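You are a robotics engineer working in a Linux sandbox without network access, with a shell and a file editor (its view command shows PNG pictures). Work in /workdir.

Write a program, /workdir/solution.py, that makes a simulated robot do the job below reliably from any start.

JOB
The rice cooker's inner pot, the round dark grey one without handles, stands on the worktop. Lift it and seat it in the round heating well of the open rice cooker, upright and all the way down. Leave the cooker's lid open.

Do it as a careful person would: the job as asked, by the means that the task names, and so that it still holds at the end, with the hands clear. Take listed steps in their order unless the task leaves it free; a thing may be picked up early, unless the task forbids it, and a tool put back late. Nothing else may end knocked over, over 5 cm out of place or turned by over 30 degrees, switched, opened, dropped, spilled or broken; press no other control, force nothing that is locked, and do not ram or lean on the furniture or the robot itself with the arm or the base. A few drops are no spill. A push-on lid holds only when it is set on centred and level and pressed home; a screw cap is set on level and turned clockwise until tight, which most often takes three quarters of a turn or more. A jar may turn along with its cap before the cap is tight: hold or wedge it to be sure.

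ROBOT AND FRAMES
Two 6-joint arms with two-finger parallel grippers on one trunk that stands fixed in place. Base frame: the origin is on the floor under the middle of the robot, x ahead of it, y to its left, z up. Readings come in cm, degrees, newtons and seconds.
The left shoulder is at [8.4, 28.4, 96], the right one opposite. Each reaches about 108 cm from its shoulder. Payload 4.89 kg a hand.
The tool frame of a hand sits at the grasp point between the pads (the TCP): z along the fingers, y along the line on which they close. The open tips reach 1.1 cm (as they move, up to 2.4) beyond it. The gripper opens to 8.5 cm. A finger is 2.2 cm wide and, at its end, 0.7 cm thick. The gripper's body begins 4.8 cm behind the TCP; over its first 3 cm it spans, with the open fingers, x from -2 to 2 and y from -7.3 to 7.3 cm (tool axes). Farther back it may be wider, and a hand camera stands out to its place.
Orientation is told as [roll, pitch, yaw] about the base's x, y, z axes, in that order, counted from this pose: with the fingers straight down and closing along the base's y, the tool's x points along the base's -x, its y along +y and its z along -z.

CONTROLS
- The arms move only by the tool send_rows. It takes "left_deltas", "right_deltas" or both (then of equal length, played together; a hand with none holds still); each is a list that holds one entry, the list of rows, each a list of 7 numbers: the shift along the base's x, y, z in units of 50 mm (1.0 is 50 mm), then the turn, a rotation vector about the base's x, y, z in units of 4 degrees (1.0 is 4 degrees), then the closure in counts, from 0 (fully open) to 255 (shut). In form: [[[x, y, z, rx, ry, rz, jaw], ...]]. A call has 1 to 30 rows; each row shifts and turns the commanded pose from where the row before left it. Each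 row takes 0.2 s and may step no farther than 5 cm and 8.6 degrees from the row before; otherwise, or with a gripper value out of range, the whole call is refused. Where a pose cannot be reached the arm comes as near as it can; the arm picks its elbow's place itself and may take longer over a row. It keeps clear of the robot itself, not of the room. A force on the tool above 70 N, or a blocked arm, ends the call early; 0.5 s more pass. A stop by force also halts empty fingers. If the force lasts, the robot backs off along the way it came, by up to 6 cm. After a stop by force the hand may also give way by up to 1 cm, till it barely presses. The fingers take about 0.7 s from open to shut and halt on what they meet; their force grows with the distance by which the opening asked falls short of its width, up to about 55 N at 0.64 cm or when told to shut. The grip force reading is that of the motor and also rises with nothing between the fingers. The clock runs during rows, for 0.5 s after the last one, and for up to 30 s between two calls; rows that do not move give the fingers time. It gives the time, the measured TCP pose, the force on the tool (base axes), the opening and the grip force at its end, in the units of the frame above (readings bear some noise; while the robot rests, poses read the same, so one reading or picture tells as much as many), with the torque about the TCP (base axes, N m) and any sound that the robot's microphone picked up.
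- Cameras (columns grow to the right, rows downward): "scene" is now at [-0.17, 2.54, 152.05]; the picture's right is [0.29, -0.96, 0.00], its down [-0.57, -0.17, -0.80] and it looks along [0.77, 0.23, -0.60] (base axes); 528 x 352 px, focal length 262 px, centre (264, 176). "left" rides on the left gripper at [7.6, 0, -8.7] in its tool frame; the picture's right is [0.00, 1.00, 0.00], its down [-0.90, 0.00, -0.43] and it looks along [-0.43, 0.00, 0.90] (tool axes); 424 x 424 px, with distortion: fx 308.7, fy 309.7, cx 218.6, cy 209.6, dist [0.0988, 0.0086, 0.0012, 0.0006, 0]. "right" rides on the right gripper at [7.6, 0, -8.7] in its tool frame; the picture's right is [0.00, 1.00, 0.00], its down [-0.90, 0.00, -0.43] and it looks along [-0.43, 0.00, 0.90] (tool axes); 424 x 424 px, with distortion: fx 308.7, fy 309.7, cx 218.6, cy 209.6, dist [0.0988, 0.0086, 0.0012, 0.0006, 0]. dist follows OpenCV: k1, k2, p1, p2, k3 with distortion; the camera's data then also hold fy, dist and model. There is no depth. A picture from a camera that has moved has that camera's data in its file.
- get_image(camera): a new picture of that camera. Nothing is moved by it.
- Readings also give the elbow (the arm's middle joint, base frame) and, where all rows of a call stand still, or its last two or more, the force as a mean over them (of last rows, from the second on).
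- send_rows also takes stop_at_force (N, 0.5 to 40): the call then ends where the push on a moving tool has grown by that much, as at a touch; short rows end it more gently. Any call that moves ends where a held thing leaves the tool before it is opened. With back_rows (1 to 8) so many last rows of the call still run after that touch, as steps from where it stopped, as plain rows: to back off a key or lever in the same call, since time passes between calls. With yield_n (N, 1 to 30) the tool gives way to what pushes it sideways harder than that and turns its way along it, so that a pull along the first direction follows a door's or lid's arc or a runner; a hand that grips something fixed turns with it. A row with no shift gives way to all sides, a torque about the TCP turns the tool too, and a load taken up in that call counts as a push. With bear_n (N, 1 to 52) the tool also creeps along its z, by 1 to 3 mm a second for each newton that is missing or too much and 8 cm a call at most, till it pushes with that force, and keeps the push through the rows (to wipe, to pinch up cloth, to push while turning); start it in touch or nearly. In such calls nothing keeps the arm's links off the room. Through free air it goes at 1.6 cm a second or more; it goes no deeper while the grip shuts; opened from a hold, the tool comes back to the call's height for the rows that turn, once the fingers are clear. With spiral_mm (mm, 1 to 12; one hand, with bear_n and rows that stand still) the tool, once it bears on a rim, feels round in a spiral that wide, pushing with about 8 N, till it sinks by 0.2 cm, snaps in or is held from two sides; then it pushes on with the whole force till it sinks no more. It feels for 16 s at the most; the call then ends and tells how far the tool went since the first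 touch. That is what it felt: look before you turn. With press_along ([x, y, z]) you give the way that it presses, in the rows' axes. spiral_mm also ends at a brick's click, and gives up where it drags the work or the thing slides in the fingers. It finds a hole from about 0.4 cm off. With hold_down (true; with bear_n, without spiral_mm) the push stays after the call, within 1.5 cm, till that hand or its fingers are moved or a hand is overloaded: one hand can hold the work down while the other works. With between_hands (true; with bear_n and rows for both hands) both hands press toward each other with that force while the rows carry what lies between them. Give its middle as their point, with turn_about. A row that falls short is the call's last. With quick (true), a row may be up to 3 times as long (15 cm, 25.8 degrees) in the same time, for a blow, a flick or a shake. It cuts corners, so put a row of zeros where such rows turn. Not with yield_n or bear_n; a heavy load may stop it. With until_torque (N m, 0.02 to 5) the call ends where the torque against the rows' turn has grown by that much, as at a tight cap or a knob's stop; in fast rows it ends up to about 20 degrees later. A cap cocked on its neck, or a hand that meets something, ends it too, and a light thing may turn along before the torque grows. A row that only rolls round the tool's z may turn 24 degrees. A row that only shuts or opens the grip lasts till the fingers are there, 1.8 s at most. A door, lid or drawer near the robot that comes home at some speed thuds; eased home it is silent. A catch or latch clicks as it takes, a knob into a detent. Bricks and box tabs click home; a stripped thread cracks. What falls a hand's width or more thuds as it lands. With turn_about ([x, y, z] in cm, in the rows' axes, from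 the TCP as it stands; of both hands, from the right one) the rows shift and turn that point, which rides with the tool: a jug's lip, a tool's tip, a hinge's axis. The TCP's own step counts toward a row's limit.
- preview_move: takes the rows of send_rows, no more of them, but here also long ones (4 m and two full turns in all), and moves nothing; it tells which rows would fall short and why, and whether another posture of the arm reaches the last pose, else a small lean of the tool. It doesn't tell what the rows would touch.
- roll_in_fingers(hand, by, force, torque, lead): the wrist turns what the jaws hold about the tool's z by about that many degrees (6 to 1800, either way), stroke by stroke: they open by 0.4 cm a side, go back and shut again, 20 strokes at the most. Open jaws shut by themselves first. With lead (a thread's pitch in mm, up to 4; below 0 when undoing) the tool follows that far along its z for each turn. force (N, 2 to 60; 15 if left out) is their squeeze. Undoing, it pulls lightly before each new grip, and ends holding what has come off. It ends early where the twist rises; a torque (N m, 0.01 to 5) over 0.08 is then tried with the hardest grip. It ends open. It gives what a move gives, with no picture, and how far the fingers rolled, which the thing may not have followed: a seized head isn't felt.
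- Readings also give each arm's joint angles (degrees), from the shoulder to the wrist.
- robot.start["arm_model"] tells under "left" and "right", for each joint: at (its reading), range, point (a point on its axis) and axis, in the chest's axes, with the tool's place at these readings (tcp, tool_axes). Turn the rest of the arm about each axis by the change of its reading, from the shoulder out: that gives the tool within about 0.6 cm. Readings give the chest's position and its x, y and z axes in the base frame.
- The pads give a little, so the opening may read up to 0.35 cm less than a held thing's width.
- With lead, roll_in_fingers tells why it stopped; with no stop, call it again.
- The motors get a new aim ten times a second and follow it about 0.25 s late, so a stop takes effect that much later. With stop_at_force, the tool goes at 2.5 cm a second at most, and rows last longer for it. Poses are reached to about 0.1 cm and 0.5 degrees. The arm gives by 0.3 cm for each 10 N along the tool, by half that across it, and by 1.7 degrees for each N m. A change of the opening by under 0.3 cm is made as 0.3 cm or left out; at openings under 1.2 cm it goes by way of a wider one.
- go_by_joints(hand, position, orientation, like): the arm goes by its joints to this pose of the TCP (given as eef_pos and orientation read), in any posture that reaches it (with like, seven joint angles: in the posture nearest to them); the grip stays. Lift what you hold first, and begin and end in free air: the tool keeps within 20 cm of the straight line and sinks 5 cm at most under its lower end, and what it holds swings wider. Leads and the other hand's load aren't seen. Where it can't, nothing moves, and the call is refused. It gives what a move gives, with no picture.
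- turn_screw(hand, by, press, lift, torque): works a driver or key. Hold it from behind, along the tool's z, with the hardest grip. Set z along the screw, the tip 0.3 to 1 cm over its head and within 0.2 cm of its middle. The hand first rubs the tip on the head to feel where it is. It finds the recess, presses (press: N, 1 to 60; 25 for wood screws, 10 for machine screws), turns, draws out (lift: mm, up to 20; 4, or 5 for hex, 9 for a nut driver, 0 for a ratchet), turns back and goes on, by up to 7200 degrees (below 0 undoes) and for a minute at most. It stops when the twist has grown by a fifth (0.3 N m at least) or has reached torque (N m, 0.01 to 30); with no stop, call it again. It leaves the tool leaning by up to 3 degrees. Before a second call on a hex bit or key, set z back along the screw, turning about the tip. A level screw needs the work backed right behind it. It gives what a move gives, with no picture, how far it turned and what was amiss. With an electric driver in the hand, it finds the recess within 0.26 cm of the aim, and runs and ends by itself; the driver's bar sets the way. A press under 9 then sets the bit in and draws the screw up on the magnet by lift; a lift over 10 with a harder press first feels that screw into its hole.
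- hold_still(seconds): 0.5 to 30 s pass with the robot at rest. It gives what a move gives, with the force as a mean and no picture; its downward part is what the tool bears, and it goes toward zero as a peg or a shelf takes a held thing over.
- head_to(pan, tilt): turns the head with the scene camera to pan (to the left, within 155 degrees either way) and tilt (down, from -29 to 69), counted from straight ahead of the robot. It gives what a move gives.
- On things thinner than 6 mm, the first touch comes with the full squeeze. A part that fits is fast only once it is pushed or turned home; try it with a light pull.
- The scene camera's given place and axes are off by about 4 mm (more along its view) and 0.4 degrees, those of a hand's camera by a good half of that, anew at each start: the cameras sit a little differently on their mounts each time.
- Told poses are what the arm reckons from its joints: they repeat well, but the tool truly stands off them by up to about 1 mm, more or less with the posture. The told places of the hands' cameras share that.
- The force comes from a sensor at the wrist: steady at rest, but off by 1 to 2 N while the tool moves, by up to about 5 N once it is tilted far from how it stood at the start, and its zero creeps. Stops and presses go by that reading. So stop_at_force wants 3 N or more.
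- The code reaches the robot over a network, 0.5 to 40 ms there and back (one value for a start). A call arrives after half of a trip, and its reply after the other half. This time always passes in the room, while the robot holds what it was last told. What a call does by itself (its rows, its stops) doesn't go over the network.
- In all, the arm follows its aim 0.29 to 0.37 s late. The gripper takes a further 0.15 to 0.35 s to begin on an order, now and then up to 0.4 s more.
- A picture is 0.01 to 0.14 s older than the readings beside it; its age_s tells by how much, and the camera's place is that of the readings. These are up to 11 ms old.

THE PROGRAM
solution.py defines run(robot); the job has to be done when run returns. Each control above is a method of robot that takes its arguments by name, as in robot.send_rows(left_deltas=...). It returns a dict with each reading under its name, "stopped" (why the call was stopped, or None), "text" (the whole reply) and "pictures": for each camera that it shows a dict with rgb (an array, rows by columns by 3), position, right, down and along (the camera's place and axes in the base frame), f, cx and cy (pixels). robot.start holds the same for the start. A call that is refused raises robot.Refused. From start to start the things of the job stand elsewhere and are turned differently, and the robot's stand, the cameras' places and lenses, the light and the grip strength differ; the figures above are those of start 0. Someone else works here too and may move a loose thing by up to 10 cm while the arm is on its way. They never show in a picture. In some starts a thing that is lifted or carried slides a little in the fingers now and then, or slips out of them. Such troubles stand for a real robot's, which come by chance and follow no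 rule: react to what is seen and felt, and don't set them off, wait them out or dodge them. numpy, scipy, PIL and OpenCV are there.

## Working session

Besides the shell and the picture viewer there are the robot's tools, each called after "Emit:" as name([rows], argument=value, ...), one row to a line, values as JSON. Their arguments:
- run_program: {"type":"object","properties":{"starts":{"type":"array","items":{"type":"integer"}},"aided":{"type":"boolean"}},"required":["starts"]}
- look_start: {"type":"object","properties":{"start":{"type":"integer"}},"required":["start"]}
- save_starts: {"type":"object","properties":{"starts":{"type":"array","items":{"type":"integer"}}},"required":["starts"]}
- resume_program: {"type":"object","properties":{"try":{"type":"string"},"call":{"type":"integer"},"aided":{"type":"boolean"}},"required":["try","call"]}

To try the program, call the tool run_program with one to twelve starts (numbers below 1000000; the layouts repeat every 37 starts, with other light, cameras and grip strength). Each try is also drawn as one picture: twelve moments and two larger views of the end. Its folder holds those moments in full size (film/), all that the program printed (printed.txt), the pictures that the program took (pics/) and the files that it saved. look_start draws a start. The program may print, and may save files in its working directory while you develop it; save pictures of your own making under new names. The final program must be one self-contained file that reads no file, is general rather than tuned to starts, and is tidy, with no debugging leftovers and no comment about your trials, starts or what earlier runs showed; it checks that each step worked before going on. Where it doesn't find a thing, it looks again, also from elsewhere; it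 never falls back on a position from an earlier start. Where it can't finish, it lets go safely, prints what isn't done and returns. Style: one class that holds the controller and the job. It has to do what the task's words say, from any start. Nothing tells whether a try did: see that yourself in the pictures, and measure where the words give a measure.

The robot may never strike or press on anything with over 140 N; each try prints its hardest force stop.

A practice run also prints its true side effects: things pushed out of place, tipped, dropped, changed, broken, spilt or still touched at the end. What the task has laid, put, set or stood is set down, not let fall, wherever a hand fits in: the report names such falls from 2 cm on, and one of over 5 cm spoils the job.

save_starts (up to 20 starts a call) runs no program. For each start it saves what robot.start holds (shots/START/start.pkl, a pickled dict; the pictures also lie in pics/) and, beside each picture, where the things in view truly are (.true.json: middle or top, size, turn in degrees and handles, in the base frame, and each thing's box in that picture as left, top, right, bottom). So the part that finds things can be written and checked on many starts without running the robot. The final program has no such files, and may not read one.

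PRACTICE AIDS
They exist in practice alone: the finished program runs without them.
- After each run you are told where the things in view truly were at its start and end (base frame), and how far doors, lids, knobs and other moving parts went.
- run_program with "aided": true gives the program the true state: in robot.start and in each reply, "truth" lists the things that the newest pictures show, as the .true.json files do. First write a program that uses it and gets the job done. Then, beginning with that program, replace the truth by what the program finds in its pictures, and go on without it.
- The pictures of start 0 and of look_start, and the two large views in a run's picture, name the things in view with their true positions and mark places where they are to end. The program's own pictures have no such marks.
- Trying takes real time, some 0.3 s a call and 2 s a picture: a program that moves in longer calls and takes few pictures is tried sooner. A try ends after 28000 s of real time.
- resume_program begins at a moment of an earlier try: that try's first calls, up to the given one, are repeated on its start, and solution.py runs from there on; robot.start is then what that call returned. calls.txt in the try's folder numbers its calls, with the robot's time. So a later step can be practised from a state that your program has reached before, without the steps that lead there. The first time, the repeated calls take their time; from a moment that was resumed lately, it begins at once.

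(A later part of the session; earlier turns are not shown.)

```bash
cd /workdir && cmp solution.py dev/sol.py && echo "solution.py is the clean build" && grep -nE "open\(|pickle|truth|import " solution.py; echo; for d in runs/02[234]_*; do n=$(grep -c Setback $d/printed.txt); [ "$n" != 0 ] && echo "$d: $(grep Setback $d/printed.txt | tr '\n' ';')"; done; echo; ls runs/023_start128 runs/023_start128/pics; python3 - <<'EOF'
import json,glob
for s in ('022_start114','023_start126','023_start128','023_start129','023_start131'):
    calls=[l.split() for l in open(f'runs/{s}/calls.txt') if l[0].isdigit()]
    print(s,' '.join(c[0]+':'+{'send_rows':'m','get_image':'I','preview_move':'p','hold_still':'h'}.get(c[3],c[3]) for c in calls[14:75]))
EOF
```

```text
solution.py is the clean build
6:import cv2
7:import numpy as np
8:from scipy.spatial.transform import Rotation

runs/022_start114: Setback: the pot slipped out of the fingers;Setback: the pot slipped out of the fingers;
runs/023_start126: Setback: the pot slipped out of the fingers;
runs/023_start128: Setback: the pot slipped out of the fingers;Setback: the pot met something on its way;
runs/023_start129: Setback: the pot slipped out of the fingers;
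runs/023_start131: Setback: the pot slipped out of the fingers;

runs/023_start128:
calls.txt
film
film.png
pics
printed.txt
solution.py

runs/023_start128/pics:
000_left.json
000_left.png
000_right.json
000_right.png
000_scene.json
000_scene.png
003_scene.json
003_scene.png
008_left.json
008_left.png
011_scene.json
011_scene.png
014_left.json
014_left.png
018_left.json
018_left.png
021_left.json
021_left.png
024_left.json
024_left.png
036_left.json
036_left.png
039_left.json
039_left.png
043_left.json
043_left.png
046_left.json
046_left.png
049_left.json
049_left.png
056_left.json
056_left.png
070_left.json
070_left.png
073_left.json
073_left.png
077_left.json
077_left.png
080_left.json
080_left.png
083_left.json
083_left.png
090_left.json
090_left.png
094_left.json
094_left.png
119_left.json
119_left.png
022_start114 15:m 16:I 17:p 18:m 19:I 20:m 21:I 22:m 23:p 24:m 25:m 26:m 27:p 28:m 29:p 30:m 31:I 32:p 33:m 34:I 35:p 36:m 37:I 38:p 39:m 40:I 41:m 42:I 43:m 44:m 45:m 46:p 47:m 48:p 49:m 50:I 51:p 52:m 53:I 54:p 55:m 56:I 57:p 58:m 59:I 60:m 61:I 62:m 63:p 64:m 65:p 66:m 67:I 68:p 69:m 70:I 71:h 72:p 73:m 74:h 75:p
023_start126 15:m 16:I 17:p 18:m 19:I 20:m 21:I 22:m 23:m 24:m 25:p 26:m 27:p 28:m 29:I 30:p 31:m 32:I 33:p 34:m 35:I 36:p 37:m 38:I 39:m 40:I 41:m 42:p 43:m 44:p 45:m 46:I 47:p 48:m 49:I 50:h 51:p 52:m 53:h 54:p 55:m 56:h 57:p 58:m 59:h 60:p 61:m 62:h 63:p 64:m 65:h 66:p 67:m 68:m 69:m 70:p 71:m 72:p 73:m 74:I 75:m
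023_start128 15:m 16:I 17:p 18:m 19:I 20:m 21:I 22:m 23:p 24:m 25:m 26:m 27:p 28:m 29:p 30:m 31:I 32:p 33:m 34:I 35:p 36:m 37:I 38:p 39:m 40:I 41:m 42:I 43:m 44:p 45:m 46:p 47:m 48:I 49:p 50:m 51:m 52:m 53:m 54:m 55:p 56:m 57:p 58:m 59:I 60:p 61:m 62:I 63:p 64:m 65:I 66:p 67:m 68:I 69:m 70:I 71:m 72:p 73:m 74:p 75:m
023_start129 15:m 16:I 17:p 18:m 19:I 20:m 21:p 22:m 23:p 24:m 25:I 26:p 27:m 28:I 29:p 30:m 31:I 32:m 33:I 34:m 35:p 36:m 37:m 38:m 39:p 40:m 41:p 42:m 43:I 44:p 45:m 46:I 47:p 48:m 49:I 50:p 51:m 52:I 53:m 54:I 55:m 56:p 57:m 58:p 59:m 60:I 61:p 62:m 63:I 64:h 65:p 66:m 67:h 68:p 69:m 70:h 71:p 72:m 73:h 74:p 75:m
023_start131 15:m 16:I 17:p 18:m 19:I 20:m 21:I 22:m 23:p 24:m 25:p 26:m 27:m 28:m 29:p 30:m 31:I 32:p 33:m 34:I 35:p 36:m 37:I 38:p 39:m 40:I 41:m 42:I 43:m 44:p 45:m 46:p 47:m 48:p 49:m 50:I 51:p 52:m 53:I 54:h 55:p 56:m 57:h 58:p 59:m 60:h 61:p 62:m 63:h 64:p 65:m 66:h 67:p 68:m 69:m 70:m 71:p 72:m 73:p 74:m 75:I
```

View /workdir/runs/023_start128/film.png

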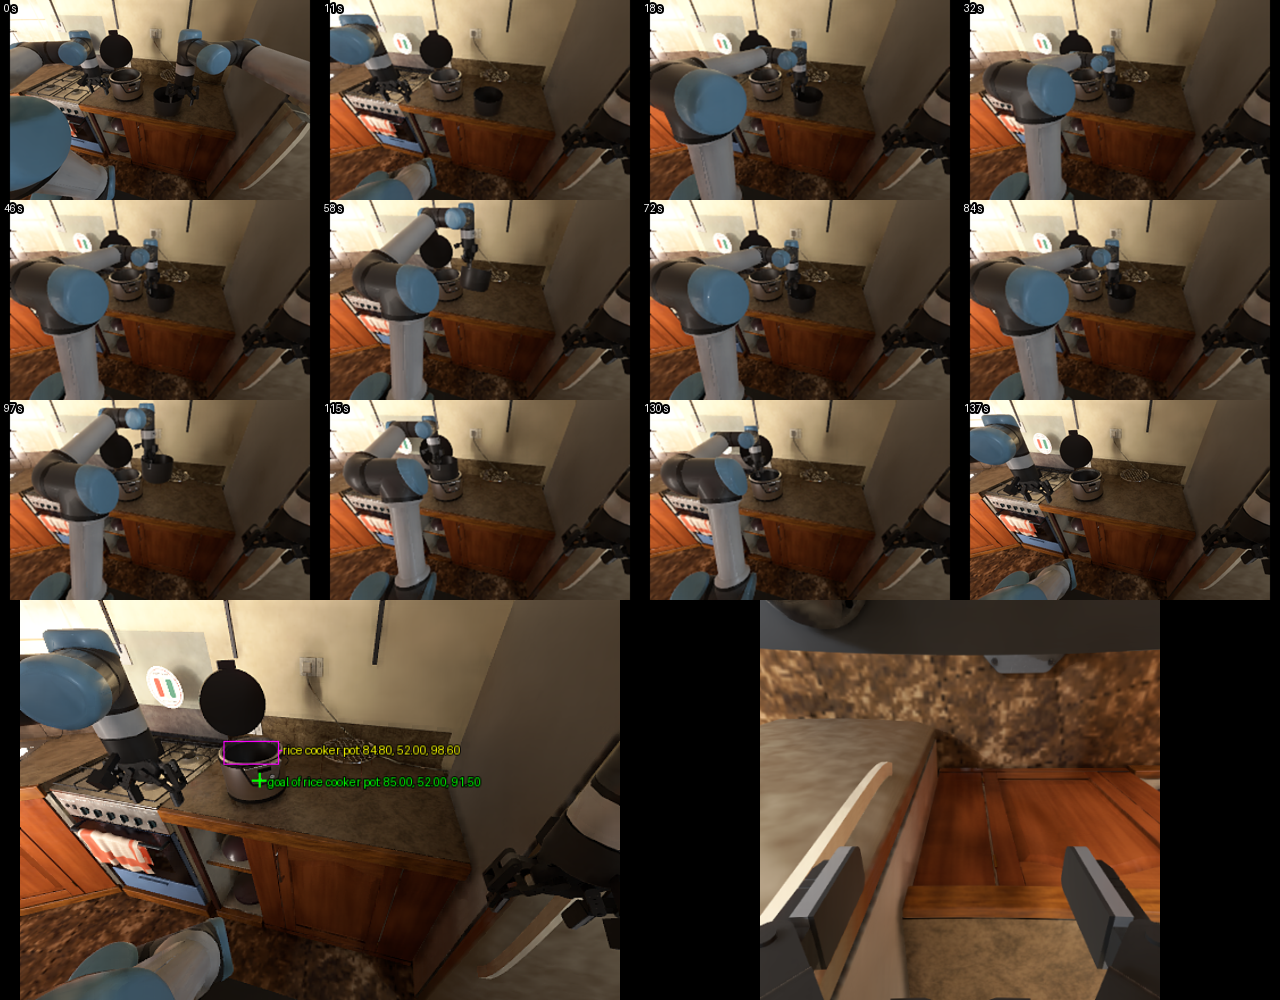

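Emit:
run_program(starts=[147])

```text
start 147: the program ran to its end; ended at 72 s after 53 calls; force stops 0; side effects: none; picture: runs/025_start147/film.png
truly, at the start (base frame, cm): rice cooker pot middle [73.3, 8.6, 94.1], turned -62.0 degrees; rice cooker cook key middle [72.8, 38.3, 100.7], slid to -0.0 (shut 0.0, open 0.3); rice cooker stop key middle [76.4, 34.8, 100.7], slid to -0.0 (shut 0.0, open 0.3); rice cooker middle [85.1, 47.1, 97.0], turned -45.0 degrees
truly, at the end (base frame, cm): rice cooker pot middle [85.3, 46.7, 98.6], turned -48.0 degrees; rice cooker well top [85.0, 47.0, 91.5], turned -45.0 degrees; rice cooker cook key middle [72.8, 38.4, 100.7], slid to -0.0 (shut 0.0, open 0.3)
truly, parts that move: rice cooker cook key slides from 0 (shut) to 3 (open) mm: -0 at the start, -0 to -0 on the way, -0 at the end; rice cooker stop key slides from 0 (shut) to 3 (open) mm: -0 at the start, -0 to -0 on the way, -0 at the end; rice cooker lid turns from 0 (shut) to 92 (open) degrees: 91.5 at the start, 91.5 to 91.5 on the way, 91.5 at the end
Done: the pot is seated in the well and the lid is open.
```

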